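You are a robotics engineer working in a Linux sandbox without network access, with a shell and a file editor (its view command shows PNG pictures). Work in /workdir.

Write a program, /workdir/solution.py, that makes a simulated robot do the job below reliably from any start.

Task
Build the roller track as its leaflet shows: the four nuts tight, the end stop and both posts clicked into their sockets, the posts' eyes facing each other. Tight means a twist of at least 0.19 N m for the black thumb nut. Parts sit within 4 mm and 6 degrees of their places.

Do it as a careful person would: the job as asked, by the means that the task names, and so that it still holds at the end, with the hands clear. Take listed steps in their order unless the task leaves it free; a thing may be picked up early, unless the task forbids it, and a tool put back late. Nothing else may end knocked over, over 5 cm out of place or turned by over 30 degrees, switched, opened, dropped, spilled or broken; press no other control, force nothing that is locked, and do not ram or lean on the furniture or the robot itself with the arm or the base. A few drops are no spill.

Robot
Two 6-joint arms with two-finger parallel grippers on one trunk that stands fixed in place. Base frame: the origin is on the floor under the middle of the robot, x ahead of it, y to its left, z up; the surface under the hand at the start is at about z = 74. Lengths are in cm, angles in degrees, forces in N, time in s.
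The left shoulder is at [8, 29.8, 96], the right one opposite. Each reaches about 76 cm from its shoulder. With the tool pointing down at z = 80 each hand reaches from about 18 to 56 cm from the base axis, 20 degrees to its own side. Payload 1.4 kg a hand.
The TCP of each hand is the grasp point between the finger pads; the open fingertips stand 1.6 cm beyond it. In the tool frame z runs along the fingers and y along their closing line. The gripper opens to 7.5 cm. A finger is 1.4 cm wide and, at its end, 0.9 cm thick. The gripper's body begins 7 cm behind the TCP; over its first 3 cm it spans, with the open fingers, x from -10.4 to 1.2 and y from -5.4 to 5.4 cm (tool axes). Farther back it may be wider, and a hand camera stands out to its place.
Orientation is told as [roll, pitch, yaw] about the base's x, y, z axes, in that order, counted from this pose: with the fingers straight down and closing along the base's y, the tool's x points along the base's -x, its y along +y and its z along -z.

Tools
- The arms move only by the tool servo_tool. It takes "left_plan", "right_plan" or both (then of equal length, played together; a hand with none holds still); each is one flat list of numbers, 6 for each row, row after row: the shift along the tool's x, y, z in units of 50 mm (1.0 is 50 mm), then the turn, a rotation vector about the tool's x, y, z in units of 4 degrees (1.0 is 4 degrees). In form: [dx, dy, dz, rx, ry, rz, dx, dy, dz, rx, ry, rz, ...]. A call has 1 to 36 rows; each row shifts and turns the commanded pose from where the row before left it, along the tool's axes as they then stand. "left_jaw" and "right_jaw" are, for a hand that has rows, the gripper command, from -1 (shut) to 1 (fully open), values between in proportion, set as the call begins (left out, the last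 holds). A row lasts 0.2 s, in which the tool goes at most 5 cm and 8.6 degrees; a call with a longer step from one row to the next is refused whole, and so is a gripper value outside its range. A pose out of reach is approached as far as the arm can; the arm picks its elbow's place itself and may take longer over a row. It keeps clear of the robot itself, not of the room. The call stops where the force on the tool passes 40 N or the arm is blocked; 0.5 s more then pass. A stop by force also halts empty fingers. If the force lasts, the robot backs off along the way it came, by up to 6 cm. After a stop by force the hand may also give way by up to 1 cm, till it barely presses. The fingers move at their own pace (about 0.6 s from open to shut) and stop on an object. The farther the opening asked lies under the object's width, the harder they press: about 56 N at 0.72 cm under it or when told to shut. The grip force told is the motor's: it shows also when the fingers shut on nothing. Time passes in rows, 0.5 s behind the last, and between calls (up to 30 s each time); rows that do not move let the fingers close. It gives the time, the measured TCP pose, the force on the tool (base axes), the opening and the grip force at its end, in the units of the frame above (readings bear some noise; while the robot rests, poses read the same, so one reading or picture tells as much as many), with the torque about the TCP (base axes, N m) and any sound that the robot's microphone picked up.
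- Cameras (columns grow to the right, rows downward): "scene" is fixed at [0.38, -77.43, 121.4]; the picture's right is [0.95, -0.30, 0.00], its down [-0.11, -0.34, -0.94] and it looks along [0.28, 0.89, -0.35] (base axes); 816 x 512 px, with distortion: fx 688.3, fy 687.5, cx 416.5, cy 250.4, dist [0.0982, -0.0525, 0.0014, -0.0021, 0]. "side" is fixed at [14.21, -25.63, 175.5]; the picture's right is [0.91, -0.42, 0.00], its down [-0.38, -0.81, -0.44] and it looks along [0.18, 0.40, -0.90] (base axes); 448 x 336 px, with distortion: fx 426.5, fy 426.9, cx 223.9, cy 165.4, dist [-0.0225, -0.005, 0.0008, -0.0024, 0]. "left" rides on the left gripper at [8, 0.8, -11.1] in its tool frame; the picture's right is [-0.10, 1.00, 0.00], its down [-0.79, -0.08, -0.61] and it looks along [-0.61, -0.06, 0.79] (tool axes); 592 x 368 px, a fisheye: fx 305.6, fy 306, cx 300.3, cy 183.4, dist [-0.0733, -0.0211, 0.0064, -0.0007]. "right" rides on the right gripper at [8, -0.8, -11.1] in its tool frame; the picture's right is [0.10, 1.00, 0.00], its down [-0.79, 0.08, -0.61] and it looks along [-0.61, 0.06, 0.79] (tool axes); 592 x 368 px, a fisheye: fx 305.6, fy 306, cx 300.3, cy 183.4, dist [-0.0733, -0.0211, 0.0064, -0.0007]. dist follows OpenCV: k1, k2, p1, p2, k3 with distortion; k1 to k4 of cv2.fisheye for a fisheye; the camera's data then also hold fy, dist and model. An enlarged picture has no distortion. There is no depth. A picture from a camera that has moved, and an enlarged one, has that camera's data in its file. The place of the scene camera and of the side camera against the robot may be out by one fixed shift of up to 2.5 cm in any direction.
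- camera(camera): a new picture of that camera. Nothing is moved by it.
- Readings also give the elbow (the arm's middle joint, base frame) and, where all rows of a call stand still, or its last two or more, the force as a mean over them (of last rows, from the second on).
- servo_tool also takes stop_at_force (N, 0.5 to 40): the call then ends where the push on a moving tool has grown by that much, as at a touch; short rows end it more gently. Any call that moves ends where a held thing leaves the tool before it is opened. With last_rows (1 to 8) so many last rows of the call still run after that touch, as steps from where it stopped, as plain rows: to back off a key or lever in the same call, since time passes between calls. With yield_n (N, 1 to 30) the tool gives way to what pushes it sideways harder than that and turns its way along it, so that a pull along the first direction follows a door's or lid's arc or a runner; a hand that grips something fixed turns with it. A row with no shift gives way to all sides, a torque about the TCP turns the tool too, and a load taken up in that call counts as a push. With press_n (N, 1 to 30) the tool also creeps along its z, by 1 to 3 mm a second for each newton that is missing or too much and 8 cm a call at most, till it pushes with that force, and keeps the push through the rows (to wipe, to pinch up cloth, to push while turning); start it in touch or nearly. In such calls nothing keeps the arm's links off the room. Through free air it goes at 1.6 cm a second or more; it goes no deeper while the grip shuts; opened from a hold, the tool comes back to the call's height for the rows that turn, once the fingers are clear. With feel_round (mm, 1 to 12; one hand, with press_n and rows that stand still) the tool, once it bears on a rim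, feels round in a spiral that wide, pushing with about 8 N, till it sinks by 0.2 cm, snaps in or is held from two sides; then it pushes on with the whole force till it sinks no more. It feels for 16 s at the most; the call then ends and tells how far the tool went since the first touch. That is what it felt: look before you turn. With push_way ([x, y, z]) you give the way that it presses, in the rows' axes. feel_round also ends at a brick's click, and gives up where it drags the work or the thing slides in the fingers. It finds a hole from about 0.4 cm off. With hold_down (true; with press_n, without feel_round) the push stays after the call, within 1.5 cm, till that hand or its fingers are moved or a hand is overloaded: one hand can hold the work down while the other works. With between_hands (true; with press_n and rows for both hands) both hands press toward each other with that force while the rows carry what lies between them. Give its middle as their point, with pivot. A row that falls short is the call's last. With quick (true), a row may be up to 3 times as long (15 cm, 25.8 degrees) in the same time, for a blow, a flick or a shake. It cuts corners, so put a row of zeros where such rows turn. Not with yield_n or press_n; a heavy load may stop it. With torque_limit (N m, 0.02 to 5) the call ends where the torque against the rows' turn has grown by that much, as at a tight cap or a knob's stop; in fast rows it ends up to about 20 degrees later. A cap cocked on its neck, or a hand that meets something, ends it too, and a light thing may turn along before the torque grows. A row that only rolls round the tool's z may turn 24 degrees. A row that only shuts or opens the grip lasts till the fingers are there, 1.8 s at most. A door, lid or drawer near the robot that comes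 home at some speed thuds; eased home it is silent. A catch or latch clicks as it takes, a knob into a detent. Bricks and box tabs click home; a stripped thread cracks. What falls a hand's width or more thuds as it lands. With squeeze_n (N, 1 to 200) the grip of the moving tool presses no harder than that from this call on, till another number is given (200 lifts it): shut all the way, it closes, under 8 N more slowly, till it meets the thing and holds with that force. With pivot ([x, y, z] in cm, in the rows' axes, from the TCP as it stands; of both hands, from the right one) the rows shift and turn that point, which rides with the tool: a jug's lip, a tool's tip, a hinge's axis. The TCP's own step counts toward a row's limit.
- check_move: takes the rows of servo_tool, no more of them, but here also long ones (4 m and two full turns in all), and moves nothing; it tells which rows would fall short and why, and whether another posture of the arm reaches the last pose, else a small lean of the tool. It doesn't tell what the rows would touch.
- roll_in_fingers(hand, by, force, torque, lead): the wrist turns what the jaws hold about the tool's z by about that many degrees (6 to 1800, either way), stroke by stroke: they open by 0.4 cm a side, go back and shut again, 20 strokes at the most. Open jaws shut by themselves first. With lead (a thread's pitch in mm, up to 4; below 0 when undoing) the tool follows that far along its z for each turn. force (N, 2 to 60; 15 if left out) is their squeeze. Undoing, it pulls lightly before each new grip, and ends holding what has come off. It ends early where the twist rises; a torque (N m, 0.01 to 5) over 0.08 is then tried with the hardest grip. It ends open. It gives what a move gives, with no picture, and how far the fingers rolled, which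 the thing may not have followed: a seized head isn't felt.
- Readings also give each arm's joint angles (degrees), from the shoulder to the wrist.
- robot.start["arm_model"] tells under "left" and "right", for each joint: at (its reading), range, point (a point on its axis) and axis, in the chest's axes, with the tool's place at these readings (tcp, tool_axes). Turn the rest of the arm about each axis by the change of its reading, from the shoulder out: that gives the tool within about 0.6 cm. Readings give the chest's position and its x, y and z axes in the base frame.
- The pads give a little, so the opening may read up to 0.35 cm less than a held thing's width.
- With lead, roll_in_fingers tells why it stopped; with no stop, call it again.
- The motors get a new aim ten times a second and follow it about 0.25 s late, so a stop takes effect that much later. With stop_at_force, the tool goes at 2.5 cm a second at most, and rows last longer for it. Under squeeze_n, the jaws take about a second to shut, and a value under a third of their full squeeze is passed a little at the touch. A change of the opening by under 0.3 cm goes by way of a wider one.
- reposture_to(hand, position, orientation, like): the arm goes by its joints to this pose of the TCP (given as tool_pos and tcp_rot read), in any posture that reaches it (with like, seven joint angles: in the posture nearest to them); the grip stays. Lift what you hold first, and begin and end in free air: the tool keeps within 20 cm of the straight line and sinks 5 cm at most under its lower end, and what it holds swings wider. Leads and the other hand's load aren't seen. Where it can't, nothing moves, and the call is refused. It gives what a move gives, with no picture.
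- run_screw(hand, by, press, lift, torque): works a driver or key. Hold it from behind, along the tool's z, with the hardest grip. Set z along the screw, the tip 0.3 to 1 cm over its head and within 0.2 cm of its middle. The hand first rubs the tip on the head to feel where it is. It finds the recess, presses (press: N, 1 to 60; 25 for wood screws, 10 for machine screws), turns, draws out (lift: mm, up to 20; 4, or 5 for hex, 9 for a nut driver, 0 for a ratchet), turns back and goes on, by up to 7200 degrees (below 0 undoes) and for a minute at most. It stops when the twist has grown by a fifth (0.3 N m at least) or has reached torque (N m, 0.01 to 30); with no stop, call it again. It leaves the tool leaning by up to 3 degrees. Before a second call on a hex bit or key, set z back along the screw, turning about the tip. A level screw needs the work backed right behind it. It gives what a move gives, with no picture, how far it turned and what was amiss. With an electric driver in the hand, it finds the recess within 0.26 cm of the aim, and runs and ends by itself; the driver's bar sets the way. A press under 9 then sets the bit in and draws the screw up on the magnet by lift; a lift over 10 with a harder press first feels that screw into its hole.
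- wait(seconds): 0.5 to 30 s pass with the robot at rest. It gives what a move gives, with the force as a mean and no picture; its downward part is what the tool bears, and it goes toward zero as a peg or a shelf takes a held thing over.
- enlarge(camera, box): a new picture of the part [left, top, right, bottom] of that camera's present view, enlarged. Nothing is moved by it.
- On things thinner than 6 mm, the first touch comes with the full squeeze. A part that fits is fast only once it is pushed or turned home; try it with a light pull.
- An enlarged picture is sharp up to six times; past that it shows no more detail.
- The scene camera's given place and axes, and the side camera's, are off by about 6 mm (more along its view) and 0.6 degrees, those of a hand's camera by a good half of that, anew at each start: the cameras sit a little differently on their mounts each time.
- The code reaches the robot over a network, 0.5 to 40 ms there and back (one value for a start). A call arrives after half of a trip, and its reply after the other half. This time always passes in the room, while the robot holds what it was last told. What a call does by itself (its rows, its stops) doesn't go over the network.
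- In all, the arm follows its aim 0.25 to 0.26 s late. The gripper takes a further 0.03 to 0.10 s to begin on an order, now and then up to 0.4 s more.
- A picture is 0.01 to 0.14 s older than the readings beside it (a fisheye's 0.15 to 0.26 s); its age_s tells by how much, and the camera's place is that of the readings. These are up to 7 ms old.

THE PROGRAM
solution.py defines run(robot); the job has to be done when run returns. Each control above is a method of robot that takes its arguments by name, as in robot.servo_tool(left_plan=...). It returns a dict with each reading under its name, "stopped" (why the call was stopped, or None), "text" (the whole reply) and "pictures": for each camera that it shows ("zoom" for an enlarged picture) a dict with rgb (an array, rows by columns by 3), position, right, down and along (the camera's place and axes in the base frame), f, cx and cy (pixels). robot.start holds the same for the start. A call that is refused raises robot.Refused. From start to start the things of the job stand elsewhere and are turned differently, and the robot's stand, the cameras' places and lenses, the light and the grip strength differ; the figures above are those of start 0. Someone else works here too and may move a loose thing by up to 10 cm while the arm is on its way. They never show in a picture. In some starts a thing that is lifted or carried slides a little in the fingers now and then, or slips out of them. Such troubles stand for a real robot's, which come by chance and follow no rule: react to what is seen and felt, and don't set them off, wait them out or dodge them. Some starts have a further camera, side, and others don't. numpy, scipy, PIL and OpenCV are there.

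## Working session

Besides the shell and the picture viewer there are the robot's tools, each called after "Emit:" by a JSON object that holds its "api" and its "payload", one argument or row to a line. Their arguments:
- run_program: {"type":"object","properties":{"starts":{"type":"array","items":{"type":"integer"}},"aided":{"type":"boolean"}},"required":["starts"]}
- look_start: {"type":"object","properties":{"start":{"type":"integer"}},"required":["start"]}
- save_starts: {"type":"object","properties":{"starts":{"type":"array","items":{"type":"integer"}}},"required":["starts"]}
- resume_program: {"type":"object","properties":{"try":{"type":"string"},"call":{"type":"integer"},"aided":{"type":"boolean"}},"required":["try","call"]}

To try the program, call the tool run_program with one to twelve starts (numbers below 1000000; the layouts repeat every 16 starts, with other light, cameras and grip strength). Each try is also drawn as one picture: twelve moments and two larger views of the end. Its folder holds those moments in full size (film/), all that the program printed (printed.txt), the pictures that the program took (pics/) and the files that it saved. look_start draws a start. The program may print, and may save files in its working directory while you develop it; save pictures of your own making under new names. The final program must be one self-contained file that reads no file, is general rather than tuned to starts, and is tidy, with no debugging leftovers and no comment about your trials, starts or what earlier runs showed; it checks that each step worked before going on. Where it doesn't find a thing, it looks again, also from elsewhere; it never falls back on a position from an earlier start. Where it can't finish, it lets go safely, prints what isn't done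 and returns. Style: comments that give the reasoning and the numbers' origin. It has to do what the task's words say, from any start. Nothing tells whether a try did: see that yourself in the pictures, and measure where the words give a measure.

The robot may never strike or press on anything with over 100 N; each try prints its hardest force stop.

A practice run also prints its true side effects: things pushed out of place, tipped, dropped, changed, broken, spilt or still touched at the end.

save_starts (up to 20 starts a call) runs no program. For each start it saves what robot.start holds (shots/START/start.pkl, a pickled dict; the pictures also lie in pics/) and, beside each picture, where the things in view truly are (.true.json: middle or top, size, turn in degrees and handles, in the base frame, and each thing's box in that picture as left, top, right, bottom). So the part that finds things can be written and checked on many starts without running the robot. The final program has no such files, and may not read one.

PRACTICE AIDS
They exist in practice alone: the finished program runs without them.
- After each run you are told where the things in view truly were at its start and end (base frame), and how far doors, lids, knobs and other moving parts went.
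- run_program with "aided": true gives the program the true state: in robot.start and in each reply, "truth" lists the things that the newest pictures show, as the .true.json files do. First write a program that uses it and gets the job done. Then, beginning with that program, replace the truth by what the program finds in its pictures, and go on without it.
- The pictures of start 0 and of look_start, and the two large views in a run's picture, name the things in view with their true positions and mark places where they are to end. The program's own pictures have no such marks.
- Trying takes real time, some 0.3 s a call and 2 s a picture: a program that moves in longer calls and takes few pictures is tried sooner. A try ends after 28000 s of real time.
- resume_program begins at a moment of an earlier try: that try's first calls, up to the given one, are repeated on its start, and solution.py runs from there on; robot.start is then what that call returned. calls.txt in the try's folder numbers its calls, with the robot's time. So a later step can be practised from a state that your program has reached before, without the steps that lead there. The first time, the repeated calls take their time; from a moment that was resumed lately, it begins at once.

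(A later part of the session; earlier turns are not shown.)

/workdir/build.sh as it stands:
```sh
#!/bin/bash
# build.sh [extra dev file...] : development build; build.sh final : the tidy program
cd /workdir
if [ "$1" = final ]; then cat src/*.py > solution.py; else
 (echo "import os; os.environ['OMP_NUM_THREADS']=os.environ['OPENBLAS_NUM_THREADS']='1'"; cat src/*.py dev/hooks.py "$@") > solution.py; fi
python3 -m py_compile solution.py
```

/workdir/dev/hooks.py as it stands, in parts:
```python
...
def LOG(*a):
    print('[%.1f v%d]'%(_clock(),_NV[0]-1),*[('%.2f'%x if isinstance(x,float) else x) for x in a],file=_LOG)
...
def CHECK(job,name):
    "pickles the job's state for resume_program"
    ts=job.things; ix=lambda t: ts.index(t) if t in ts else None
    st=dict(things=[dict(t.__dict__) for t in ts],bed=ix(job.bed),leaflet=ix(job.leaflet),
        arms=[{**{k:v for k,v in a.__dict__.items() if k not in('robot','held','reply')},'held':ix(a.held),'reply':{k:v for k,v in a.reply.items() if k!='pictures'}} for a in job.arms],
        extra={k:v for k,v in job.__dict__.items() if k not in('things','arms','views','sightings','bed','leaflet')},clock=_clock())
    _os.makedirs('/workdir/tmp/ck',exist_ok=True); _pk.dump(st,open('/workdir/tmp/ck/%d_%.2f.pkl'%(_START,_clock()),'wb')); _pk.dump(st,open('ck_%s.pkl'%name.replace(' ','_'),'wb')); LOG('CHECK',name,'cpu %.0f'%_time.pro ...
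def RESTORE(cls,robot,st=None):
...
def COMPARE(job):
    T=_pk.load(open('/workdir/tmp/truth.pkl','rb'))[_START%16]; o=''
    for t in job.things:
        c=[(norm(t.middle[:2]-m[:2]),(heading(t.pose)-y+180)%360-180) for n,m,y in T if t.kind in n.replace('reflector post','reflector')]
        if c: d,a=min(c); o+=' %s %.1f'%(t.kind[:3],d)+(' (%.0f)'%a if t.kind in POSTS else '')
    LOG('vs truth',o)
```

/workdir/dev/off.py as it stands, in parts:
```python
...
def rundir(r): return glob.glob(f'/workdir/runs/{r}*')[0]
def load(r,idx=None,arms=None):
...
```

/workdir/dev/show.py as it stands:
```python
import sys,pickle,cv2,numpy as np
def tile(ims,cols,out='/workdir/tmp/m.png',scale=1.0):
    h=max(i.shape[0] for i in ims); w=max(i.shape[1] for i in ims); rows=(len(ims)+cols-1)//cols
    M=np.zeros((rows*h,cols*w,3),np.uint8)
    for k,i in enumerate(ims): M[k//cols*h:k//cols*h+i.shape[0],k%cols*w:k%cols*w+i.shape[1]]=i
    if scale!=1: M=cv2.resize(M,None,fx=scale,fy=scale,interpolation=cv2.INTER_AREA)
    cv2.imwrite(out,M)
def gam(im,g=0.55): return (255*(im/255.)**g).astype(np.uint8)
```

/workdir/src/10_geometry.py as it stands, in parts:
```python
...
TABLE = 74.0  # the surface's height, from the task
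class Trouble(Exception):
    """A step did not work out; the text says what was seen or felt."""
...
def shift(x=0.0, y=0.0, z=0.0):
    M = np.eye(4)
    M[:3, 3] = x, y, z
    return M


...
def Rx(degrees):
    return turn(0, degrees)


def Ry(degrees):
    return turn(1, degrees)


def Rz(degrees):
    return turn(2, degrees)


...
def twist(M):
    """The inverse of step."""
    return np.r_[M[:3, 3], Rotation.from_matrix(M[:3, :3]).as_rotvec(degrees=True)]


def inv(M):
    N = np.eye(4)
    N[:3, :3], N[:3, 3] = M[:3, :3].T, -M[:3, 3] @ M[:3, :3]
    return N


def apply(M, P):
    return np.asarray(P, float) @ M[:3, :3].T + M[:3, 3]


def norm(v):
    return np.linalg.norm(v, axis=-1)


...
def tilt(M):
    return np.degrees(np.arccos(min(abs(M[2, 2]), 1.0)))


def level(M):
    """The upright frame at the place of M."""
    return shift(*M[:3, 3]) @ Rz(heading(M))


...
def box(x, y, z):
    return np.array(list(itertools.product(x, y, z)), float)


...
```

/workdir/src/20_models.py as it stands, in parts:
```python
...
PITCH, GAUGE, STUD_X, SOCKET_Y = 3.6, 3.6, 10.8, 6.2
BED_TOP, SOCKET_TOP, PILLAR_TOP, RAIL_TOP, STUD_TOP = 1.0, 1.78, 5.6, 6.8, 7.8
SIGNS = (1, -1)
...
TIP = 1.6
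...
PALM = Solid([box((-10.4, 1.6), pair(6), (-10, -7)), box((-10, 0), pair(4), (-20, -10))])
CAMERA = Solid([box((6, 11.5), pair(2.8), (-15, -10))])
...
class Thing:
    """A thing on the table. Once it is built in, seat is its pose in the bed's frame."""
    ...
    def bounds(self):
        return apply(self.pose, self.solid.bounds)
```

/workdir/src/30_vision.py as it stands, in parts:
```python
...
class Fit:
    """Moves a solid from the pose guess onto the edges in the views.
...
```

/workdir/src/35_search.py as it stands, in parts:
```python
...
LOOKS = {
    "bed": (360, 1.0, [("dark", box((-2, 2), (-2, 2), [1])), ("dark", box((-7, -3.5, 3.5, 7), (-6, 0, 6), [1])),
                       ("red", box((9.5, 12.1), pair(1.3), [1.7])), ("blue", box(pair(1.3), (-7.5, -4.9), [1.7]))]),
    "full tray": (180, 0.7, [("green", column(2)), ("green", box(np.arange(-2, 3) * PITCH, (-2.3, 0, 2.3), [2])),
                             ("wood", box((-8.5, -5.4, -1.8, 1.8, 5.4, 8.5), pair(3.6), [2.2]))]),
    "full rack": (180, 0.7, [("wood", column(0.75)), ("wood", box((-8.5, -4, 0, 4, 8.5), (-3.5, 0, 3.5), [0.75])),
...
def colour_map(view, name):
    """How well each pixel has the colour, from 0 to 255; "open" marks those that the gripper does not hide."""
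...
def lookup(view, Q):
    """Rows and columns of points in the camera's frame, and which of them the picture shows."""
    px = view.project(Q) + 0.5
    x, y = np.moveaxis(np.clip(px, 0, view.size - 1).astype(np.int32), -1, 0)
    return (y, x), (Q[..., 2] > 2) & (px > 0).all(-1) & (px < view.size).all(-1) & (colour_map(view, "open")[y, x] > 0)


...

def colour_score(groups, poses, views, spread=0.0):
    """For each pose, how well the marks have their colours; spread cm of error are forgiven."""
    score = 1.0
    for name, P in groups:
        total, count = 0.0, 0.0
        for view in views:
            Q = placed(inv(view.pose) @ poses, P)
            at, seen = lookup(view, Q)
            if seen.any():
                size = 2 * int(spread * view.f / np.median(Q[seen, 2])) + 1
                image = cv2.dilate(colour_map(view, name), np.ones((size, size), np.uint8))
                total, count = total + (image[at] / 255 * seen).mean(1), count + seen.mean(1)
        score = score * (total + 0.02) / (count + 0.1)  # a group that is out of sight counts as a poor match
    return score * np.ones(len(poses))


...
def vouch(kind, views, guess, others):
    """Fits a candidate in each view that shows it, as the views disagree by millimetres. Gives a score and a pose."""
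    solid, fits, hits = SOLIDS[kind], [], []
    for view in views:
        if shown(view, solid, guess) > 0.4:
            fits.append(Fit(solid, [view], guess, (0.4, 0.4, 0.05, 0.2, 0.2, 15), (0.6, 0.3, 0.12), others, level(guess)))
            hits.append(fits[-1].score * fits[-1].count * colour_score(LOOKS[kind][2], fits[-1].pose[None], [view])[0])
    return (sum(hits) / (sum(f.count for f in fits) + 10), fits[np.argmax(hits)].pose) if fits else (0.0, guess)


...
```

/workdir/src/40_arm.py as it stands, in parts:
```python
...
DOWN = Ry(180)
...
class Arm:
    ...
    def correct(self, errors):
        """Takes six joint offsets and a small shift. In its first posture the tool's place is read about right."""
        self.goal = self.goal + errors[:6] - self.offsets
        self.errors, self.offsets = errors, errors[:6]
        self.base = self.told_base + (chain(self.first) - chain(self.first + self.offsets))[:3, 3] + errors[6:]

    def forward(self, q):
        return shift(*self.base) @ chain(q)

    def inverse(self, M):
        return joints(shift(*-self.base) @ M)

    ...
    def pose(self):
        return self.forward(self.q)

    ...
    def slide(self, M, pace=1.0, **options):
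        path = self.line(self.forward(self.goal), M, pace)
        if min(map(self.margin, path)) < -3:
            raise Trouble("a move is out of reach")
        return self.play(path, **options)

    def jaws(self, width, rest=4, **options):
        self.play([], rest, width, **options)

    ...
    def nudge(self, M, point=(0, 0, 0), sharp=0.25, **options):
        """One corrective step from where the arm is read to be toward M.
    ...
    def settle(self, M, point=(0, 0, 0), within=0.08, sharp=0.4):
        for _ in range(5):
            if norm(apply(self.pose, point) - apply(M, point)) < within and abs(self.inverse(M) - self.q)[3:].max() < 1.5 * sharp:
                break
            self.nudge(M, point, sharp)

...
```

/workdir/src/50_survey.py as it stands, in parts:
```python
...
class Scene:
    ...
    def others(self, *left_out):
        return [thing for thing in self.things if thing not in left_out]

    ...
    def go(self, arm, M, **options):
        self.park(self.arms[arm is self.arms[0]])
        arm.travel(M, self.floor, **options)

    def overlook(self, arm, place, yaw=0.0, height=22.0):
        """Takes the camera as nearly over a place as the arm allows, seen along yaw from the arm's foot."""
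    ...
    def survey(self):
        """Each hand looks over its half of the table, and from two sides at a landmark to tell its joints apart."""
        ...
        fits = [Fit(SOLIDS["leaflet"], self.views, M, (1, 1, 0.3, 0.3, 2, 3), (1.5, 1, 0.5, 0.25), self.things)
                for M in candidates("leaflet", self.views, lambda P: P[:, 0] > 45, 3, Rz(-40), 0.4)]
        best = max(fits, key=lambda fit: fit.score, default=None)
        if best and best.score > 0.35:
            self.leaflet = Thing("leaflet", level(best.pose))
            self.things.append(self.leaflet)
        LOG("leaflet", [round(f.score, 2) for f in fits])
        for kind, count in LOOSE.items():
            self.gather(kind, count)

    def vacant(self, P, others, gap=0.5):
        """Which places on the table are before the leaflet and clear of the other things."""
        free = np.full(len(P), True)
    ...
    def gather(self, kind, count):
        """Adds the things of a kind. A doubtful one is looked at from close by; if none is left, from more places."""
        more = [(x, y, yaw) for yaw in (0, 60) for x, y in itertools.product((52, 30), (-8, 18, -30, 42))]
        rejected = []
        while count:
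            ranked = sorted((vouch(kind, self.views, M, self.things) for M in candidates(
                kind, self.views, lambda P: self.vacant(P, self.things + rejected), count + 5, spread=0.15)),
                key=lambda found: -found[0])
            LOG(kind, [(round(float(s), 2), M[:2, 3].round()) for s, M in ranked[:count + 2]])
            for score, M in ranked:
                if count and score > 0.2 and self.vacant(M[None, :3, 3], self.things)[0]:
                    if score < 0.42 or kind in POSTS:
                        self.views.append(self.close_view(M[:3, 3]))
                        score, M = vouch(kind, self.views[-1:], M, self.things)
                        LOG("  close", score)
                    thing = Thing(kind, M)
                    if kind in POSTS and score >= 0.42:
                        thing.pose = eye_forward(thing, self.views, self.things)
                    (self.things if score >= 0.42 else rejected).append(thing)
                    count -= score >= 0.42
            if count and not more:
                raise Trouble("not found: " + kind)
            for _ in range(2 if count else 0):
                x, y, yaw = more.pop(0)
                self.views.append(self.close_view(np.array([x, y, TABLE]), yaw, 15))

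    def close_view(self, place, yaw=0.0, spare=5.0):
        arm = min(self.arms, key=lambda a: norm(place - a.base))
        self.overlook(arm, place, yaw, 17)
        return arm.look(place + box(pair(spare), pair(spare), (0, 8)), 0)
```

View /workdir/tmp/m.png

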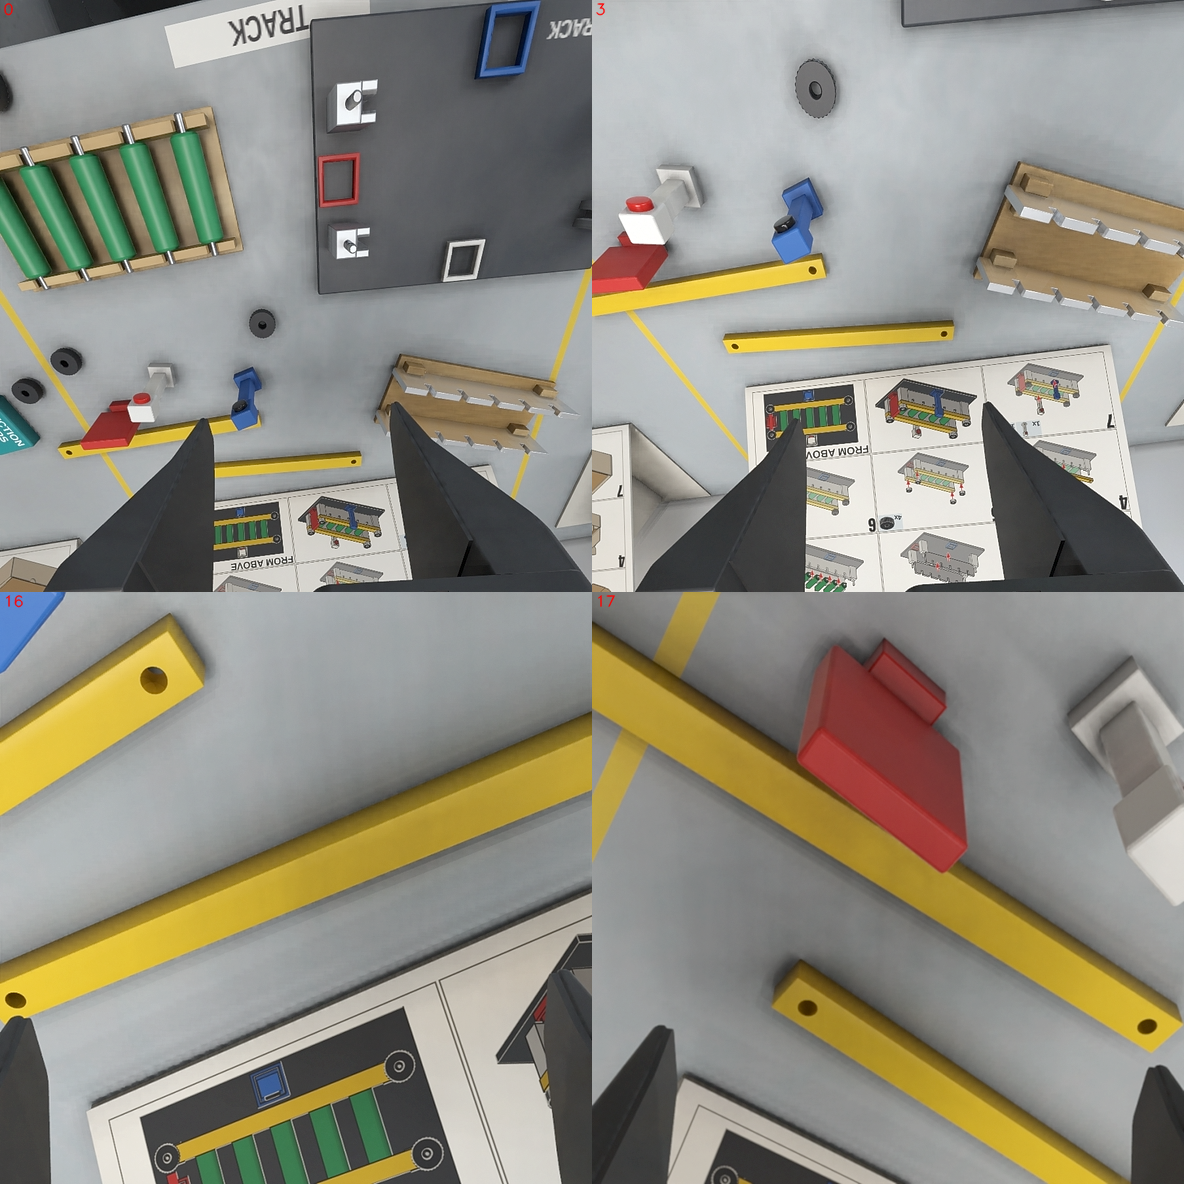

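```bash
cd /workdir; python3 - <<'E'
p='src/35_search.py'; s=open(p).read()
s=s.replace('''def colour_score(groups, poses, views, spread=0.0):
    """For each pose, how well the marks have their colours; spread cm of error are forgiven."""''','''def colour_score(groups, poses, views, spread=0.0, unseen=0.2):
    """For each pose, how well the marks have their colours, forgiving spread cm; a hidden group scores unseen."""''')
s=s.replace("score = score * (total + 0.02) / (count + 0.1)  # a group that is out of sight counts as a poor match","score = score * (total + 0.1 * unseen) / (count + 0.1)")
s=s.replace("            hits.append(fits[-1].score * fits[-1].count * colour_score(LOOKS[kind][2], fits[-1].pose[None], [view])[0])","            colour = colour_score(LOOKS[kind][2], fits[-1].pose[None], [view], unseen=1)[0]\n            hits.append(fits[-1].score * fits[-1].count * min(1.25 * colour, 1))")
open(p,'w').write(s)
p='src/50_survey.py'; s=open(p).read()
s=s.replace("self.views.append(self.close_view(M[:3, 3]))","self.views.append(self.close_view(Thing(kind, M).bounds))")
s=s.replace("self.views.append(self.close_view(np.array([x, y, TABLE]), yaw, 15))","self.views.append(self.close_view(np.array([[x, y, TABLE]]), yaw, 15))")
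s=s[:s.index('    def close_view(')]+'''    def close_view(self, points, yaw=0.0, spare=3.0):
        arm = min(self.arms, key=lambda a: norm(points.mean(0) - a.base))
        self.overlook(arm, points.mean(0), yaw, 17)
        return arm.look(points, spare)

    def map_clutter(self):
        """Points over the table that no view shows against bare table, and that no known thing explains."""
        P = box(np.arange(14, 80, 0.5), np.arange(-48, 56, 0.5), [TABLE + 1.5])
        for view in self.views:
            at, seen = lookup(view, apply(inv(view.pose), P))
            P = P[~seen | (colour_map(view, "pale")[at] < 128)]
        self.clutter = P[self.vacant(P - (0, 0, 1.5), [t for t in self.things if t is not self.leaflet], 1.0)]


'''
s=s.replace('''            self.gather(kind, count)
''','''            self.gather(kind, count)
        self.map_clutter()
        self.views, self.sightings = [], []
''')
open(p,'w').write(s)
E
cat > src/60_plan.py <<'E'
# ----------------------------------------------------------------------------------------------------------- planning

class Part:
    """How a kind of part is handled.

    The fingers close across width, along its y turned by one of yaws, with the TCP at height and at one of the
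    offsets along the fingers' breadth. They may come askew by up to roll or swivel, for the part to right itself as
    they shut. It first meets its seat entry above it, and finds its way in when it is no more than play aside.
    """

    def __init__(self, width, opening, height, yaws, turns, entry, play, offsets=(0,), roll=0, swivel=0):
        self.width, self.opening, self.height, self.yaws, self.turns = width, opening, height, yaws, turns
        self.entry, self.play, self.offsets, self.roll, self.swivel = entry, play, offsets, roll, swivel


ROUND = tuple(range(0, 360, 20))
PARTS = {
    "plate": Part(0.6, 2.6, 3.9, (0, 180), (0, 180), 4.6, 0.2, (0, 1.8, -1.8, 5.4, -5.4), roll=15),
    "roller": Part(2.0, 2.7, 0.7, (90, -90), (0, 180), 2.1, 0.17, roll=20),
    "rail": Part(1.6, 3.0, 1.8, (0, 180), (0, 180), 2.2, 0.12, (0, 3, -3, 6, -6, 9.5, -9.5), roll=30),
    "nut": Part(2.42, 3.8, 1.85, ROUND, ROUND, 1.0, 0.18),
    "stop": Part(0.96, 3.0, 7.0, (90, -90), (0, 180), 0.8, 0.13, roll=10, swivel=30),
    "reflector": Part(1.94, 4.0, 7.9, (0, 90, 180, 270), (0,), 0.8, 0.13, roll=5, swivel=25),
}
PARTS["sender"] = PARTS["reflector"]
SEATS = {
    "plate": [shift(0, GAUGE * s, BED_TOP) for s in SIGNS],
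    "roller": [shift(PITCH * i, 0, 4.4) for i in range(-2, 3)],
    "rail": [shift(0, GAUGE * s, PILLAR_TOP) for s in SIGNS],
    "nut": [shift(STUD_X * sx, GAUGE * sy, RAIL_TOP) for sx in SIGNS for sy in SIGNS],
    "stop": [shift(STUD_X, 0, BED_TOP)],
    "reflector": [shift(0, SOCKET_Y, BED_TOP) @ Rz(180)],
    "sender": [shift(0, -SOCKET_Y, BED_TOP)],
}


def clearance(bodies, things, least=1.5):
    """The narrowest gap between any of the (solid, pose) bodies and any of the things, up to least."""
    for (solid, M), thing in itertools.product(bodies, things):
        if norm(thing.middle - apply(M, solid.middle)) < solid.radius + thing.solid.radius + least:
            N = inv(thing.pose) @ M
            for a, P in ((thing.solid, apply(N, solid.points)), (solid, apply(inv(N), thing.solid.points))):
                P = P[((P > a.bounds[0] - 1.5) & (P < a.bounds[-1] + 1.5)).all(1)]
                least = min(least, a.gap(P).min()) if len(P) else least
    return least


def grasps(kind):
    """Yields (cost, the tool's pose on the part as it comes, its pose on the part once that is held)."""
    part = PARTS[kind]
    askew = [(roll, 0) for roll in range(-part.roll, part.roll + 1, 5)]
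    askew += [(0, s * share * part.swivel) for s in SIGNS for share in (0.5, 1) if part.swivel]
    for yaw, offset, pitch in itertools.product(part.yaws, part.offsets, (0, -6, -12, -18, -26, -34, -42, 8, 16, 24)):
        # Near the table a leaning fingertip must be higher by what its corner dips.
        low = kind in ("rail", "nut")
        at = Rz(yaw) @ shift(offset, 0, part.height + low * (0.6 * abs(np.sin(np.radians(pitch))) - TIP))
        hand = Ry(pitch) @ shift(z=TIP * low) @ DOWN
        for roll, swivel in askew:
            cost = abs(pitch) / 25 + abs(offset) / 10 + abs(roll) / (40 if kind == "roller" else 8) + abs(swivel) / 20
            dip = low * abs(np.sin(np.radians(roll))) * (part.width / 2 + 0.4)
            yield cost, shift(z=dip) @ at @ Rz(swivel) @ Rx(roll) @ hand, at @ hand


class Plan:
    """An arm, its pose on the part to pick it, and the pose in which the part is to be set down."""

    def __init__(self, cost, arm, pick, hold, goal):
        self.cost, self.arm, self.pick, self.hold, self.goal = cost, arm, pick, hold, goal


class Planner(Scene):
    def strain(self, arm, *poses):
        """A cost for coming near a joint's stop, where there is little room to correct."""
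        margin = min(arm.margin(arm.inverse(M)) for M in poses)
        return np.inf if margin < 3 else max(14 - margin, 0) / 6

    def crowding(self, arm, thing, poses, width):
        """A cost for the hand's nearness to other things and to the table at these poses."""
        bodies = [body for M in poses for body in arm.bodies(M, width)]
        gap = clearance(bodies, self.others(thing))
        low = min(apply(M, solid.corners)[:, 2].min() for solid, M in bodies if solid in (PALM, CAMERA))
        if gap < 0.1 or low < TABLE + 1:
            return np.inf
        near = self.clutter[norm(self.clutter - poses[0][:3, 3]) < 16]
        unknown = min([solid.gap(apply(inv(M), near)).min() for solid, M in bodies[:4] if len(near)] + [1.0])
        return 2 * (1.5 - gap) ** 2 + 2 * (1 - max(unknown, 0))

    def picks(self, thing, arms):
        """The ways to take hold of a thing that the arms reach, cheapest first."""
        found = []
        for arm, (cost, pick, hold) in itertools.product(arms, grasps(thing.kind)):
            M = thing.pose @ pick
            cost += self.strain(arm, M)
            if cost < np.inf:
                found.append(Plan(cost + self.strain(arm, M @ shift(z=-5)), arm, pick, hold, None))
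        return sorted((plan for plan in found if plan.cost < np.inf), key=lambda plan: plan.cost)

    def room(self, thing, plan):
        M = thing.pose @ plan.pick
        return self.crowding(plan.arm, thing, [M, M @ shift(z=-2), M @ shift(z=-5)], PARTS[thing.kind].opening)

    def best_goal(self, thing, arm, hold, goals, bound=np.inf):
        """The cheapest of the goals for a part that is held so: (cost, goal)."""
        part, best = PARTS[thing.kind], (np.inf, None)
        ranked = [(cost + self.strain(arm, goal @ hold, shift(z=part.entry + 1.5) @ goal @ hold), goal) for cost, goal in goals]
        for cost, goal in sorted(ranked, key=lambda option: option[0]):
            if cost >= min(best[0], bound):
                break
            M = goal @ hold
            cost += self.crowding(arm, thing, [M, M @ shift(z=-2)], part.width + 0.7)
            best = min(best, (cost, goal), key=lambda option: option[0])
        return best

    def goals(self, kind, seat):
        """The poses in which a part fills its seat, with their costs."""
        rolls = (0, -8, 8, -16, 16) if kind == "roller" else (0,)
        return [(abs(roll) / 40, self.bed.pose @ seat @ Rz(a) @ Ry(roll)) for a in PARTS[kind].turns for roll in rolls]

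    def direct(self, thing, goals, arms, upright=False):
        """The cheapest way for one arm to take a thing to one of the goals, or None."""
        best, known = None, {}
        for plan in self.picks(thing, arms):
            bound = best.cost if best else np.inf
            if plan.cost >= bound:
                break
            key = (plan.arm.side, plan.hold.round(2).tobytes())
            if key not in known:
                known[key] = (np.inf, None) if upright and tilt(plan.hold) > 1 else self.best_goal(
                    thing, plan.arm, plan.hold, goals, bound - plan.cost)
            plan.cost, plan.goal = plan.cost + known[key][0], known[key][1]
            if plan.cost < bound:
                plan.cost += self.room(thing, plan)
                best = plan if plan.cost < bound else best
        return best


E
cat > src/70_hands.py <<'E'
# ------------------------------------------------------------------------------------------------ taking and setting

class Hands(Planner):
    def refit(self, thing, view, doubt=0.4):
        """Puts a resting thing where the view shows it; tells whether the view does."""
        spin = 0.1 if thing.kind == "nut" else 6 * doubt
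        fit = Fit(thing.solid, [view], thing.pose, (doubt, doubt, 0.2, 0.4, 0.4, spin), (1.5 * doubt, 0.25, 0.1),
                  self.others(thing), level(thing.pose))
        LOG("refit", thing.kind, fit.moved, fit.score, fit.count)
        if fit.score < 0.4:
            return False
        thing.pose = fit.pose
        return True

    def see_bed(self, view):
        """Puts the bed, with all that is built on it, where the view shows it."""
        fit = Fit(self.bed.solid, [view], self.bed.pose, (0.3, 0.3, 0.2, 0.4, 0.4, 0.6), (0.4, 0.2, 0.08), self.others(self.bed))
        LOG("bed", fit.moved, fit.score, fit.count)
        if fit.score < 0.35:
            raise Trouble("the bed does not show where it was")
        self.bed.pose = fit.pose
        for thing in self.things:
            if thing.seat is not None:
                thing.pose = self.bed.pose @ thing.seat

    def see_grip(self, view, doubt=0.3):
        """Measures how the held thing sits in the fingers, which centre it and square it but for its pitch."""
        arm, thing = view.arm, view.arm.held
        fit = Fit(thing.solid, [view], view.tool @ arm.grip, (doubt, 0.05, doubt, 0.6, 10 * doubt, 0.6),
                  (1.5 * doubt, 0.2, 0.08), self.others(thing), view.tool)
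        LOG("grip", fit.moved, fit.score, fit.count, "sd", np.sqrt(np.diag(np.linalg.inv(fit.information + 1e-2 * np.eye(6)))))
        thing.pose = fit.pose
        arm.grip = inv(view.tool) @ fit.pose

    def pick(self, thing, plan):
        arm, part = plan.arm, PARTS[thing.kind]
        depth = thing.solid.bounds[-1, 2] - part.height + TIP  # how far the fingertips reach past its top
        self.go(arm, thing.pose @ plan.pick @ shift(z=-depth - 3.5), width=part.opening)
        if not self.refit(thing, arm.look(thing.bounds, 1.5)):
            raise Trouble("the %s does not show where it was" % thing.kind)
        M = thing.pose @ plan.pick @ shift(z=-depth - 0.6)
        arm.slide(M)
        arm.settle(M, (0, 0, TIP), 0.1, 0.8)
        self.refit(thing, arm.look(thing.bounds, 0.5), 0.15)
        M = thing.pose @ plan.pick
        arm.settle(M @ shift(z=-depth - 0.6), (0, 0, TIP), 0.1, 0.8)
        arm.slide(M, 0.7)
        LOG("down", twist(inv(M) @ arm.pose), arm.reply[arm.side + "_ft_force"])
        arm.jaws(0, 6, squeeze_n=40)
        LOG("shut", arm.width, arm.reply[arm.side + "_grip_force"], twist(inv(M) @ arm.pose))
        if abs(arm.width - part.width + 0.1) > 0.35:
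            raise Trouble("the fingers shut to %.1f cm on the %s" % (arm.width, thing.kind))
        arm.held, arm.grip = thing, inv(plan.hold)
        arm.slide(shift(z=2.5) @ M, 0.7)
        self.see_grip(arm.look(apply(arm.pose @ arm.grip, thing.solid.bounds), 0.5))

    def misfit(self, arm, goal):
        """How far the held part's ends are beside where they should be, and its turn from there."""
        N = inv(goal) @ arm.pose @ arm.grip
        P = arm.held.solid.bounds * (1, 1, 0)
        return norm((apply(N, P) - P)[:, :2]).max(), twist(N)

    def insert(self, arm, seat):
        thing, part = arm.held, PARTS[arm.held.kind]

        def tool(height):
            return self.bed.pose @ shift(z=height) @ seat @ inv(arm.grip)

        def look():
            view = arm.look(np.vstack([apply(self.bed.pose @ seat, thing.solid.bounds), self.bed.bounds[::2]]), 0.5)
            thing.pose = view.tool @ arm.grip
            self.see_bed(view)
            self.see_grip(view, 0.1)

        self.go(arm, tool(part.entry + 1.5))
        LOG("hover", twist(inv(tool(part.entry + 1.5)) @ arm.pose))
        look()
        arm.slide(tool(part.entry + 0.35), 0.6)
        for _ in range(2):
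            for _ in range(6):
                off, x = self.misfit(arm, self.bed.pose @ shift(z=part.entry + 0.35) @ seat)
                LOG("  off", off, x)
                if off < 0.5 * part.play and abs(x[2]) < 0.15:
                    break
                arm.nudge(tool(part.entry + 0.35), arm.grip[:3, 3])
            look()
        LOG("  off", *self.misfit(arm, self.bed.pose @ shift(z=part.entry + 0.35) @ seat))
        arm.slide(tool(max(part.entry - 0.6, 0)), 0.25)
        LOG("in", *self.misfit(arm, self.bed.pose @ seat), arm.reply[arm.side + "_ft_force"])
        arm.slide(tool(-0.2), 0.6)
        LOG("down", *self.misfit(arm, self.bed.pose @ seat), arm.reply[arm.side + "_ft_force"])
        look()
        LOG("seen", *self.misfit(arm, self.bed.pose @ seat))

    def release(self, arm):
        thing, part = arm.held, PARTS[arm.held.kind]
        thing.pose, arm.held = arm.pose @ arm.grip, None
        arm.jaws(part.width + 0.7)
        arm.slide(arm.forward(arm.goal) @ shift(z=-4), 0.8)


E
cat > dev/e3.py <<'E'
def run(robot):
    try:
        if robot.start['clock']>1: job=RESTORE(Hands,robot)
        else: job=Hands(robot); job.survey(); COMPARE(job); CHECK(job,'survey')
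        for kind in ('plate','roller'):
            for k,seat in enumerate(SEATS[kind]):
                if any(t.seat is not None and t.kind==kind and norm(t.seat[:3,3]-seat[:3,3])<1 for t in job.things): continue
                t0=_time.process_time()
                ps=[(job.direct(t,job.goals(kind,seat),job.arms[:1]),t) for t in job.things if t.kind==kind and t.seat is None]
                plan,thing=min([p for p in ps if p[0]],key=lambda p:p[0].cost)
                LOG('PLAN',kind,plan.cost,twist(inv(plan.hold)@plan.pick),twist(plan.hold@DOWN),_time.process_time()-t0)
                job.pick(thing,plan); s=inv(job.bed.pose)@plan.goal
                job.insert(plan.arm,s); job.release(plan.arm); thing.seat=s; thing.pose=job.bed.pose@s
                v=plan.arm.look(thing.bounds); job.see_bed(v); job.refit(thing,v,.2)
                CHECK(job,'%s%d'%(kind,k))
                if kind=='roller' and k==1: return
    except Exception: LOG(_tb.format_exc())
E
./build.sh dev/e3.py
cd dev; cat >> off.py <<'E'
def job_from(run,name,cls=None):
    import off
    g=dict(globals()); g['OFFLINE']=True; exec(open('/workdir/dev/hooks.py').read(),g)
    j=g['RESTORE'](cls or Hands,None,pickle.load(open(rundir(run)+'/ck_%s.pkl'%name,'rb')))
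    if not hasattr(j,'clutter'): j.clutter=np.zeros((0,3))
    return j
E
cat > d13.py <<'E'
from off import *
job=job_from('010_start27','survey')
for kind in PARTS:
    for t in [t for t in job.things if t.kind==kind]:
        t0=time.time(); p=job.direct(t,job.goals(kind,SEATS[kind][0]),job.arms,kind=='nut')
        print(kind,t.pose[:2,3],p and (round(p.cost,2),p.arm.side,twist(inv(p.hold)@p.pick)[3:],twist(p.hold@DOWN),p.arm.inverse(p.goal@p.hold).round()),'%.1fs'%(time.time()-t0))
E
python3 d13.py
```

```text
plate [53.03 11.67] (0.29, 'left', array([0., 0., 0.]), array([  0.  ,   0.  ,   3.9 ,   9.42,  -0.  , 179.75]), array([-33.,  39.,   3., -45.,  -5., -63.])) 0.2s
plate [58.23 11.7 ] (1.53, 'left', array([ 5., -0., -0.]), array([ 1.8,  0. ,  3.9,  0. , -0. ,  0. ]), array([-38.,  43.,  -4., -40.,  -0., -59.])) 0.5s
roller [ 32.78 -23.62] (4.64, 'right', array([0., 0., 0.]), array([  0.  ,   0.  ,   0.7 , -20.39, -20.39, -88.31]), array([ 58.,  66., -45., -40., -20., -63.])) 0.8s
roller [ 33.06 -20.03] (4.64, 'right', array([0., 0., 0.]), array([  0.  ,   0.  ,   0.7 , -20.39, -20.39, -88.31]), array([ 58.,  66., -45., -40., -20., -63.])) 0.8s
roller [ 33.34 -16.44] (4.64, 'left', array([0., 0., 0.]), array([  0.  ,   0.  ,   0.7 , -20.39, -20.39, -88.31]), array([-27.,  19.,  38., -79.,  16.,  15.])) 1.1s
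roller [ 33.62 -12.85] (4.64, 'left', array([0., 0., 0.]), array([  0.  ,   0.  ,   0.7 , -20.39, -20.39, -88.31]), array([-27.,  19.,  38., -79.,  16.,  15.])) 1.6s
roller [33.9  -9.27] (4.64, 'left', array([0., 0., 0.]), array([  0.  ,   0.  ,   0.7 , -20.39, -20.39, -88.31]), array([-27.,  19.,  38., -79.,  16.,  15.])) 1.5s
rail [ 63.81 -17.01] (3.33, 'right', array([-19.56,  -0.  ,   4.16]), array([  3.33,  -0.  ,   1.89,  18.82,  -0.  , 179.01]), array([ 47.,  59., -38., -30.,   7.,  35.])) 0.7s
rail [ 57.88 -12.85] (2.24, 'right', array([ 4.76, -0.  , -1.55]), array([ -0.49,   0.  ,   1.91,   0.  , -18.  ,   0.  ]), array([ 48.,  59., -39., -35.,  10.,  34.])) 0.7s
nut [ 43.04 -24.28] (0.09, 'right', array([0., 0., 0.]), array([  0.  ,   0.  ,   1.85,   0.  ,  -0.  , 100.  ]), array([ 44.,  52., -28., -24.,  -0.,  39.])) 0.8s
nut [49.53 -8.26] (0.09, 'right', array([0., 0., 0.]), array([ 0.  ,  0.  ,  1.85,  0.  , -0.  , 80.  ]), array([ 44.,  52., -28., -24.,  -0.,  39.])) 0.5s
nut [43.03 -8.13] (0.09, 'right', array([0., 0., 0.]), array([ 0.  ,  0.  ,  1.85,  0.  , -0.  , 20.  ]), array([ 44.,  52., -28., -24.,  -0.,  39.])) 0.6s
nut [ 30.13 -29.03] (0.09, 'right', array([0., 0., 0.]), array([   0.  ,    0.  ,    1.85,   -0.  ,   -0.  , -100.  ]), array([ 44.,  52., -28., -24.,  -0.,  39.])) 0.7s
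stop [ 50.77 -15.86] (0.3, 'right', array([0., 0., 0.]), array([  0.  ,   0.  ,   7.  ,  -4.71,  -4.71, -89.91]), array([ 42.,  42.,  -8., -38.,  -5., -48.])) 0.1s
reflector [63.52 14.36] (1.36, 'left', array([0., 0., 0.]), array([  0.  ,   0.  ,   7.9 , -26.63, -26.63, -87.11]), array([-32.,  23.,  24., -78.,  14.,  21.])) 0.1s
sender [ 39.39 -30.19] (0.24, 'right', array([0., 0., 0.]), array([ 0.  ,  0.  ,  7.9 ,  4.71, -4.71, 89.91]), array([ 56.,  56., -35., -23.,  -5., -62.])) 0.1s
```

```bash
cd /workdir; sed -i 's/(90, -90), (0, 180), 2.1, 0.17, roll=20)/(90, -90), (0, 180), 2.1, 0.17, (0, -1), roll=20)/' src/60_plan.py; ./build.sh dev/e3.py; cd dev; python3 d13.py | grep roller
```

```text
roller [ 32.78 -23.62] (4.5, 'right', array([0., 0., 0.]), array([ -0.  ,   1.  ,   0.7 ,  -9.42,  -9.42, -89.64]), array([ 54.,  63., -39., -44.,  -3., -62.])) 1.8s
roller [ 33.06 -20.03] (4.5, 'right', array([0., 0., 0.]), array([ -0.  ,   1.  ,   0.7 ,  -9.42,  -9.42, -89.64]), array([ 54.,  63., -39., -44.,  -3., -62.])) 2.1s
roller [ 33.34 -16.44] (4.5, 'right', array([0., 0., 0.]), array([ -0.  ,   1.  ,   0.7 ,  -9.42,  -9.42, -89.64]), array([ 54.,  63., -39., -44.,  -3., -62.])) 2.0s
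roller [ 33.62 -12.85] (3.95, 'left', array([0., 0., 0.]), array([ -0.  ,   1.  ,   0.7 ,  -4.71,  -4.71, -89.91]), array([-24.,  30.,  18., -52.,   9.,  17.])) 2.4s
roller [33.9  -9.27] (3.66, 'left', array([0., 0., 0.]), array([ -0. ,   1. ,   0.7,  -0. ,  -0. , -90. ]), array([-24.,  35.,  11., -44.,   8.,  17.])) 2.3s
```

Emit:
{"api": "run_program", "payload": {
  "starts": [16,27]
}}

```text
start 16: the program ran to its end; ended at 326 s after 168 calls; force stops 4, the hardest at 56 N; side effects: none; picture: runs/011_start16/film.png
truly, at the start (base frame, cm): track bed middle [31.3, 27.6, 77.9], turned -95.0 degrees; notched side plate middle [50.4, 30.6, 77.1], turned -111.0 degrees; guide rail middle [50.0, -5.5, 74.6], turned -90.0 degrees; notched side plate middle [55.3, 28.8, 77.1], turned -111.0 degrees; guide rail middle [57.3, 5.8, 74.6], turned -96.0 degrees; track roller middle [29.3, 6.4, 76.0], turned -90.0 degrees; track roller middle [29.3, 2.8, 76.0], turned -90.0 degrees; track roller middle [29.3, -0.8, 76.0], turned -90.0 degrees; track roller middle [29.3, -4.4, 76.0], turned -90.0 degrees; track roller middle [29.3, -8.0, 76.0], turned -90.0 degrees; black thumb nut middle [39.8, 8.9, 74.7], turned 82.0 degrees; black thumb nut middle [39.9, -10.7, 74.7], turned -100.0 degrees; black thumb nut middle [21.8, -5.5, 74.7], turned -131.0 degrees; black thumb nut middle [42.1, -16.2, 74.7], turned -91.0 degrees; light sender middle [45.4, 6.0, 78.2], turned 102.0 degrees; reflector post middle [43.0, -2.4, 78.2], turned -102.0 degrees
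truly, at the end (base frame, cm): track bed middle [31.3, 27.6, 77.9], turned -95.0 degrees; notched side plate middle [34.9, 27.2, 80.0], turned 85.0 degrees; guide rail middle [50.0, -5.5, 74.6], turned -90.0 degrees; notched side plate middle [27.7, 28.3, 79.5], turned 85.0 degrees; guide rail middle [57.3, 5.8, 74.6], turned -96.0 degrees; track roller middle [29.3, 6.3, 76.0], turned -90.0 degrees; track roller middle [29.3, 2.7, 76.0], turned -90.0 degrees; track roller middle [29.3, -0.9, 76.0], turned -90.0 degrees; track roller middle [30.6, 27.1, 76.0], turned 64.0 degrees; track roller middle [32.9, 35.0, 76.0], turned -79.0 degrees; black thumb nut middle [39.8, 8.9, 74.7], turned 82.0 degrees; black thumb nut middle [39.9, -10.7, 74.7], turned -100.0 degrees; black thumb nut middle [21.8, -5.5, 74.7], turned -131.0 degrees; black thumb nut middle [42.1, -16.2, 74.7], turned -91.0 degrees; light sender middle [45.4, 6.0, 78.2], turned 102.0 degrees; reflector post middle [43.0, -2.4, 78.2], turned -102.0 degrees

start 27: the program ran to its end; ended at 291 s after 162 calls; force stops 0; side effects: none; picture: runs/011_start27/film.png
truly, at the start (base frame, cm): track bed middle [37.7, 10.5, 77.9], turned -97.0 degrees; notched side plate middle [52.9, 11.8, 77.1], turned -89.0 degrees; guide rail middle [57.8, -12.6, 74.6], turned -84.0 degrees; notched side plate middle [58.1, 11.9, 77.1], turned -89.0 degrees; guide rail middle [63.7, -16.7, 74.6], turned -88.0 degrees; track roller middle [34.0, -9.2, 76.0], turned -94.0 degrees; track roller middle [33.7, -12.8, 76.0], turned -94.0 degrees; track roller middle [33.5, -16.4, 76.0], turned -94.0 degrees; track roller middle [33.2, -20.0, 76.0], turned -94.0 degrees; track roller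 middle [33.0, -23.6, 76.0], turned -94.0 degrees; black thumb nut middle [42.9, -8.0, 74.7], turned 29.0 degrees; black thumb nut middle [30.2, -29.2, 74.7], turned 10.0 degrees; black thumb nut middle [43.1, -24.3, 74.7], turned -7.0 degrees; black thumb nut middle [49.7, -8.3, 74.7], turned -119.0 degrees; light sender middle [39.3, -30.2, 78.2], turned -88.0 degrees; reflector post middle [63.3, 15.0, 78.2], turned -144.0 degrees
truly, at the end (base frame, cm): track bed middle [37.7, 10.5, 77.9], turned -97.0 degrees; notched side plate middle [41.4, 10.1, 77.3], turned -97.0 degrees; guide rail middle [57.8, -12.6, 74.6], turned -84.0 degrees; notched side plate middle [34.2, 11.0, 77.3], turned -97.0 degrees; guide rail middle [63.7, -16.7, 74.6], turned -88.0 degrees; track roller middle [38.7, 17.7, 78.4], turned 83.0 degrees; track roller middle [38.6, 14.1, 79.6], turned -100.0 degrees; track roller middle [33.6, -15.4, 76.0], turned -95.0 degrees; track roller middle [33.3, -19.0, 76.0], turned -95.0 degrees; track roller middle [32.9, -22.6, 76.0], turned -95.0 degrees; black thumb nut middle [42.9, -8.0, 74.7], turned 29.0 degrees; black thumb nut middle [30.2, -29.2, 74.7], turned 10.0 degrees; black thumb nut middle [43.1, -24.3, 74.7], turned -7.0 degrees; black thumb nut middle [49.7, -8.3, 74.7], turned -119.0 degrees; light sender middle [39.3, -30.2, 78.2], turned -88.0 degrees; reflector post middle [63.3, 15.0, 78.2], turned -144.0 degrees
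```

```bash
cd /workdir; for s in 16; do sed -n '/vs truth/,$p' runs/011_start$s/log.txt | cut -c1-200 | head -70; done
```

```text
[112.4 v17] vs truth  bed 0.4 rac 21.7 pla 0.4 pla 0.3 rol 0.5 rol 0.5 rol 0.5 rol 0.5 rol 0.5 rai 0.4 rai 0.7 sen 0.8 (1) nut 0.4 nut 0.6 nut 0.5 nut 0.5 ref 0.4 (179)
[112.4 v17] CHECK survey cpu 39
[112.4 v17] PLAN plate 0.00 [0. 0. 0. 0. 0. 0.] [ 0.   0.   3.9  0.  -0.   0. ] 0.34
[122.3 v18] refit plate [ 0.17 -0.15  0.05 -0.55 -0.48  0.2 ] 0.82 356
[128.2 v19] refit plate [-0.04 -0.08  0.11  0.19 -0.33 -0.12] 0.75 432
[133.2 v19] down [ 0.13  0.12 -0.25 -0.04  0.13 -0.03] [-0.7, 0.7, 0.5]
[135.6 v19] shut 0.57 33.40 [ 0.17  0.09 -0.01  0.05  0.01 -0.02]
[137.5 v20] grip [-0.22  0.02  0.09  1.26 -0.4  -0.09] 0.77 272 sd [0.01 0.01 0.03 0.16 0.36 0.09]
[144.8 v20] hover [ 0.13 -0.1  -0.01  0.11  0.25 -0.28]
[144.8 v21] bed [ 0.06  0.17 -0.09 -0.29 -0.09 -0.11] 0.79 855
[144.8 v21] grip [-0.   -0.02 -0.   -0.6  -0.01  0.03] 0.84 234 sd [0.01 0.01 0.03 0.61 0.32 0.09]
[146.7 v21]   off 0.14 [ 0.01 -0.09 -0.1  -0.09 -0.15  0.29]
[148.1 v21]   off 0.23 [ 0.09  0.16  0.03  0.22 -0.33  0.31]
[149.4 v21]   off 0.11 [ 0.    0.06  0.01  0.11 -0.14  0.29]
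[150.8 v21]   off 0.09 [ 0.04 -0.04 -0.01  0.01 -0.15  0.19]
[150.8 v22] bed [-0.02  0.06  0.04  0.04  0.09 -0.04] 0.76 910
[150.8 v22] grip [ 0.    0.01 -0.   -0.59  0.14 -0.09] 0.77 284 sd [0.01 0.01 0.03 0.16 0.35 0.09]
[150.8 v22]   off 0.10 [ 0.03 -0.04 -0.05  0.56 -0.09  0.32]
[152.3 v22]   off 0.14 [-0.01 -0.07 -0.03 -0.07  0.   -0.41]
[153.7 v22]   off 0.10 [-0.09 -0.03 -0.01 -0.07  0.02 -0.01]
[153.7 v23] bed [-0.07 -0.05 -0.02 -0.12  0.02  0.33] 0.78 886
[153.7 v23] grip [ 0.   -0.02  0.    1.34  0.07  0.03] 0.82 286 sd [0.01 0.01 0.03 0.14 0.35 0.08]
[153.7 v23]   off 0.18 [-0.01 -0.11  0.01 -1.3   0.07 -0.36]
[155.8 v23] in 0.21 [-0.04 -0.16  4.04 -0.38  0.18  0.25] [-0.6, -1.1, 2.1]
[158.8 v23] down 0.34 [ 0.23 -0.21  2.46 -0.46  0.34  0.23] [-0.2, -2.3, 4.9]
[158.8 v24] bed [-0.01 -0.04 -0.05 -0.19 -0.1  -0.03] 0.74 950
[158.8 v24] grip [-0.04 -0.01 -0.05 -0.03  0.69 -0.24] 0.67 260 sd [0.01 0.01 0.04 0.17 0.5  0.09]
[158.8 v24] seen 0.38 [ 0.23 -0.2   2.57 -0.24  1.12  0.52]
[162.8 v25] bed [ 0.12 -0.02  0.08  0.21 -0.01 -0.13] 0.75 749
[162.8 v25] refit plate [-0.03 -0.03  0.05  0.12  0.04 -0.15] 0.41 247
[162.8 v25] CHECK plate0 cpu 41
[162.8 v25] PLAN plate 0.00 [0. 0. 0. 0. 0. 0.] [ 0.   0.   3.9  0.  -0.   0. ] 0.29
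[169.9 v26] refit plate [ 0.2  -0.35  0.27 -0.38 -0.46  0.19] 0.82 388
[178.5 v27] refit plate [-0.02  0.04 -0.12 -0.21 -0.21 -0.  ] 0.85 426
[186.2 v27] down [-0.02  0.19 -0.06 -0.12  0.03 -0.04] [-2.8, -0.4, 0.0]
[188.5 v27] shut 0.60 34.30 [-0.07  0.17 -0.01  0.09  0.13 -0.05]
[190.5 v28] grip [-0.12  0.01  0.07  0.05 -0.31 -0.08] 0.83 220 sd [0.01 0.01 0.03 0.7  0.32 0.09]
[197.7 v28] hover [-0.07 -0.54 -0.3   0.99 -0.16 -0.17]
[197.7 v29] bed [ 0.08 -0.01 -0.1  -0.15  0.   -0.22] 0.72 752
[197.7 v29] grip [ 0.   -0.02 -0.01  1.38  0.12  0.03] 0.84 288 sd [0.01 0.01 0.03 0.15 0.35 0.08]
[199.7 v29]   off 0.60 [ 0.13 -0.59  0.33 -1.31 -0.08 -0.01]
[201.0 v29]   off 0.05 [ 0.01 -0.05 -0.1   0.09 -0.23  0.02]
[201.0 v30] bed [-0.19  0.09  0.    0.11  0.09  0.23] 0.67 776
[201.0 v30] grip [ 0.    0.01  0.   -0.44  0.28 -0.03] 0.85 215 sd [0.01 0.01 0.03 0.74 0.35 0.1 ]
[201.0 v30]   off 0.20 [ 0.15 -0.09 -0.09  0.41 -0.04 -0.17]
[202.5 v30]   off 0.09 [-0.08 -0.03  0.03  0.09  0.    0.11]
[202.5 v31] bed [-0.05 -0.1   0.01 -0.22  0.06  0.02] 0.66 781
[202.5 v31] grip [ 0.   -0.   -0.01  0.49 -0.14 -0.04] 0.84 279 sd [0.01 0.01 0.03 0.15 0.34 0.09]
[202.5 v31]   off 0.05 [-0.03  0.02  0.01 -0.17 -0.2   0.14]
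[204.6 v31] in 0.11 [-0.01 -0.1   4.08 -0.18  0.02  0.02] [-1.4, -1.8, 2.8]
[206.4 v31] down 0.25 [ 0.19 -0.15  1.99 -0.15 -0.03  0.03] [-0.5, -0.4, -1.1]
[206.4 v32] bed [ 0.05 -0.01 -0.   -0.07 -0.33  0.16] 0.59 645
[206.4 v32] grip [ 0.   -0.01  0.03  0.14  1.25 -0.35] 0.58 272 sd [0.01 0.01 0.04 0.17 0.47 0.09]
[206.4 v32] seen 0.21 [ 0.06 -0.16  1.96 -0.22  1.53  0.25]
[210.6 v33] bed [ 0.14 -0.    0.02  0.17  0.15 -0.24] 0.67 629
[210.6 v33] refit plate [ 0.11 -0.03  0.27  0.15 -0.02 -0.05] 0.40 246
[210.6 v33] CHECK plate1 cpu 42
[210.6 v33] PLAN roller 3.61 [ 0.  0.  0.  5. -0. -0.] [ -0.    1.    0.7  -0.   -0.  -90. ] 10.25
[226.0 v34] refit roller [-0.42  0.06  0.1  -0.13 -0.   -0.01] 0.81 233
[233.2 v35] refit roller [ 0.01 -0.02  0.25 -0.73  0.01  0.16] 0.80 292
[236.6 v35] down [-0.   -0.11 -0.29  0.37 -0.02 -0.07] [-0.6, 0.8, 1.9]
[238.8 v35] shut 1.85 33.20 [-0.07 -0.09 -0.23  0.17  0.08 -0.19]
[240.7 v36] grip [-0.14 -0.01  0.58  0.01  0.43  0.03] 0.65 206 sd [0.02 0.04 0.03 3.42 0.23 0.13]
[246.2 v36] hover [ 0.2  -0.01  0.02  0.29  0.88  0.19]
[246.2 v37] bed [-0.36  0.07  0.01  0.24  0.39  0.09] 0.71 722
[246.2 v37] grip [ 0.06  0.02  0.06 -0.05 -0.32 -0.01] 0.31 107 sd [0.05 0.18 0.11 7.77 0.65 0.39]
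[247.9 v37]   off 0.25 [-0.11  0.22  0.05  1.13  0.55 -0.05]
[249.3 v37]   off 0.18 [-0.12  0.12 -0.06  0.03  0.09 -0.18]
[250.6 v37]   off 0.12 [ 0.1  -0.04 -0.01 -0.21 -0.03  0.26]
[251.9 v37]   off 0.04 [-0.   -0.04 -0.01 -0.33 -0.04  0.08]
```

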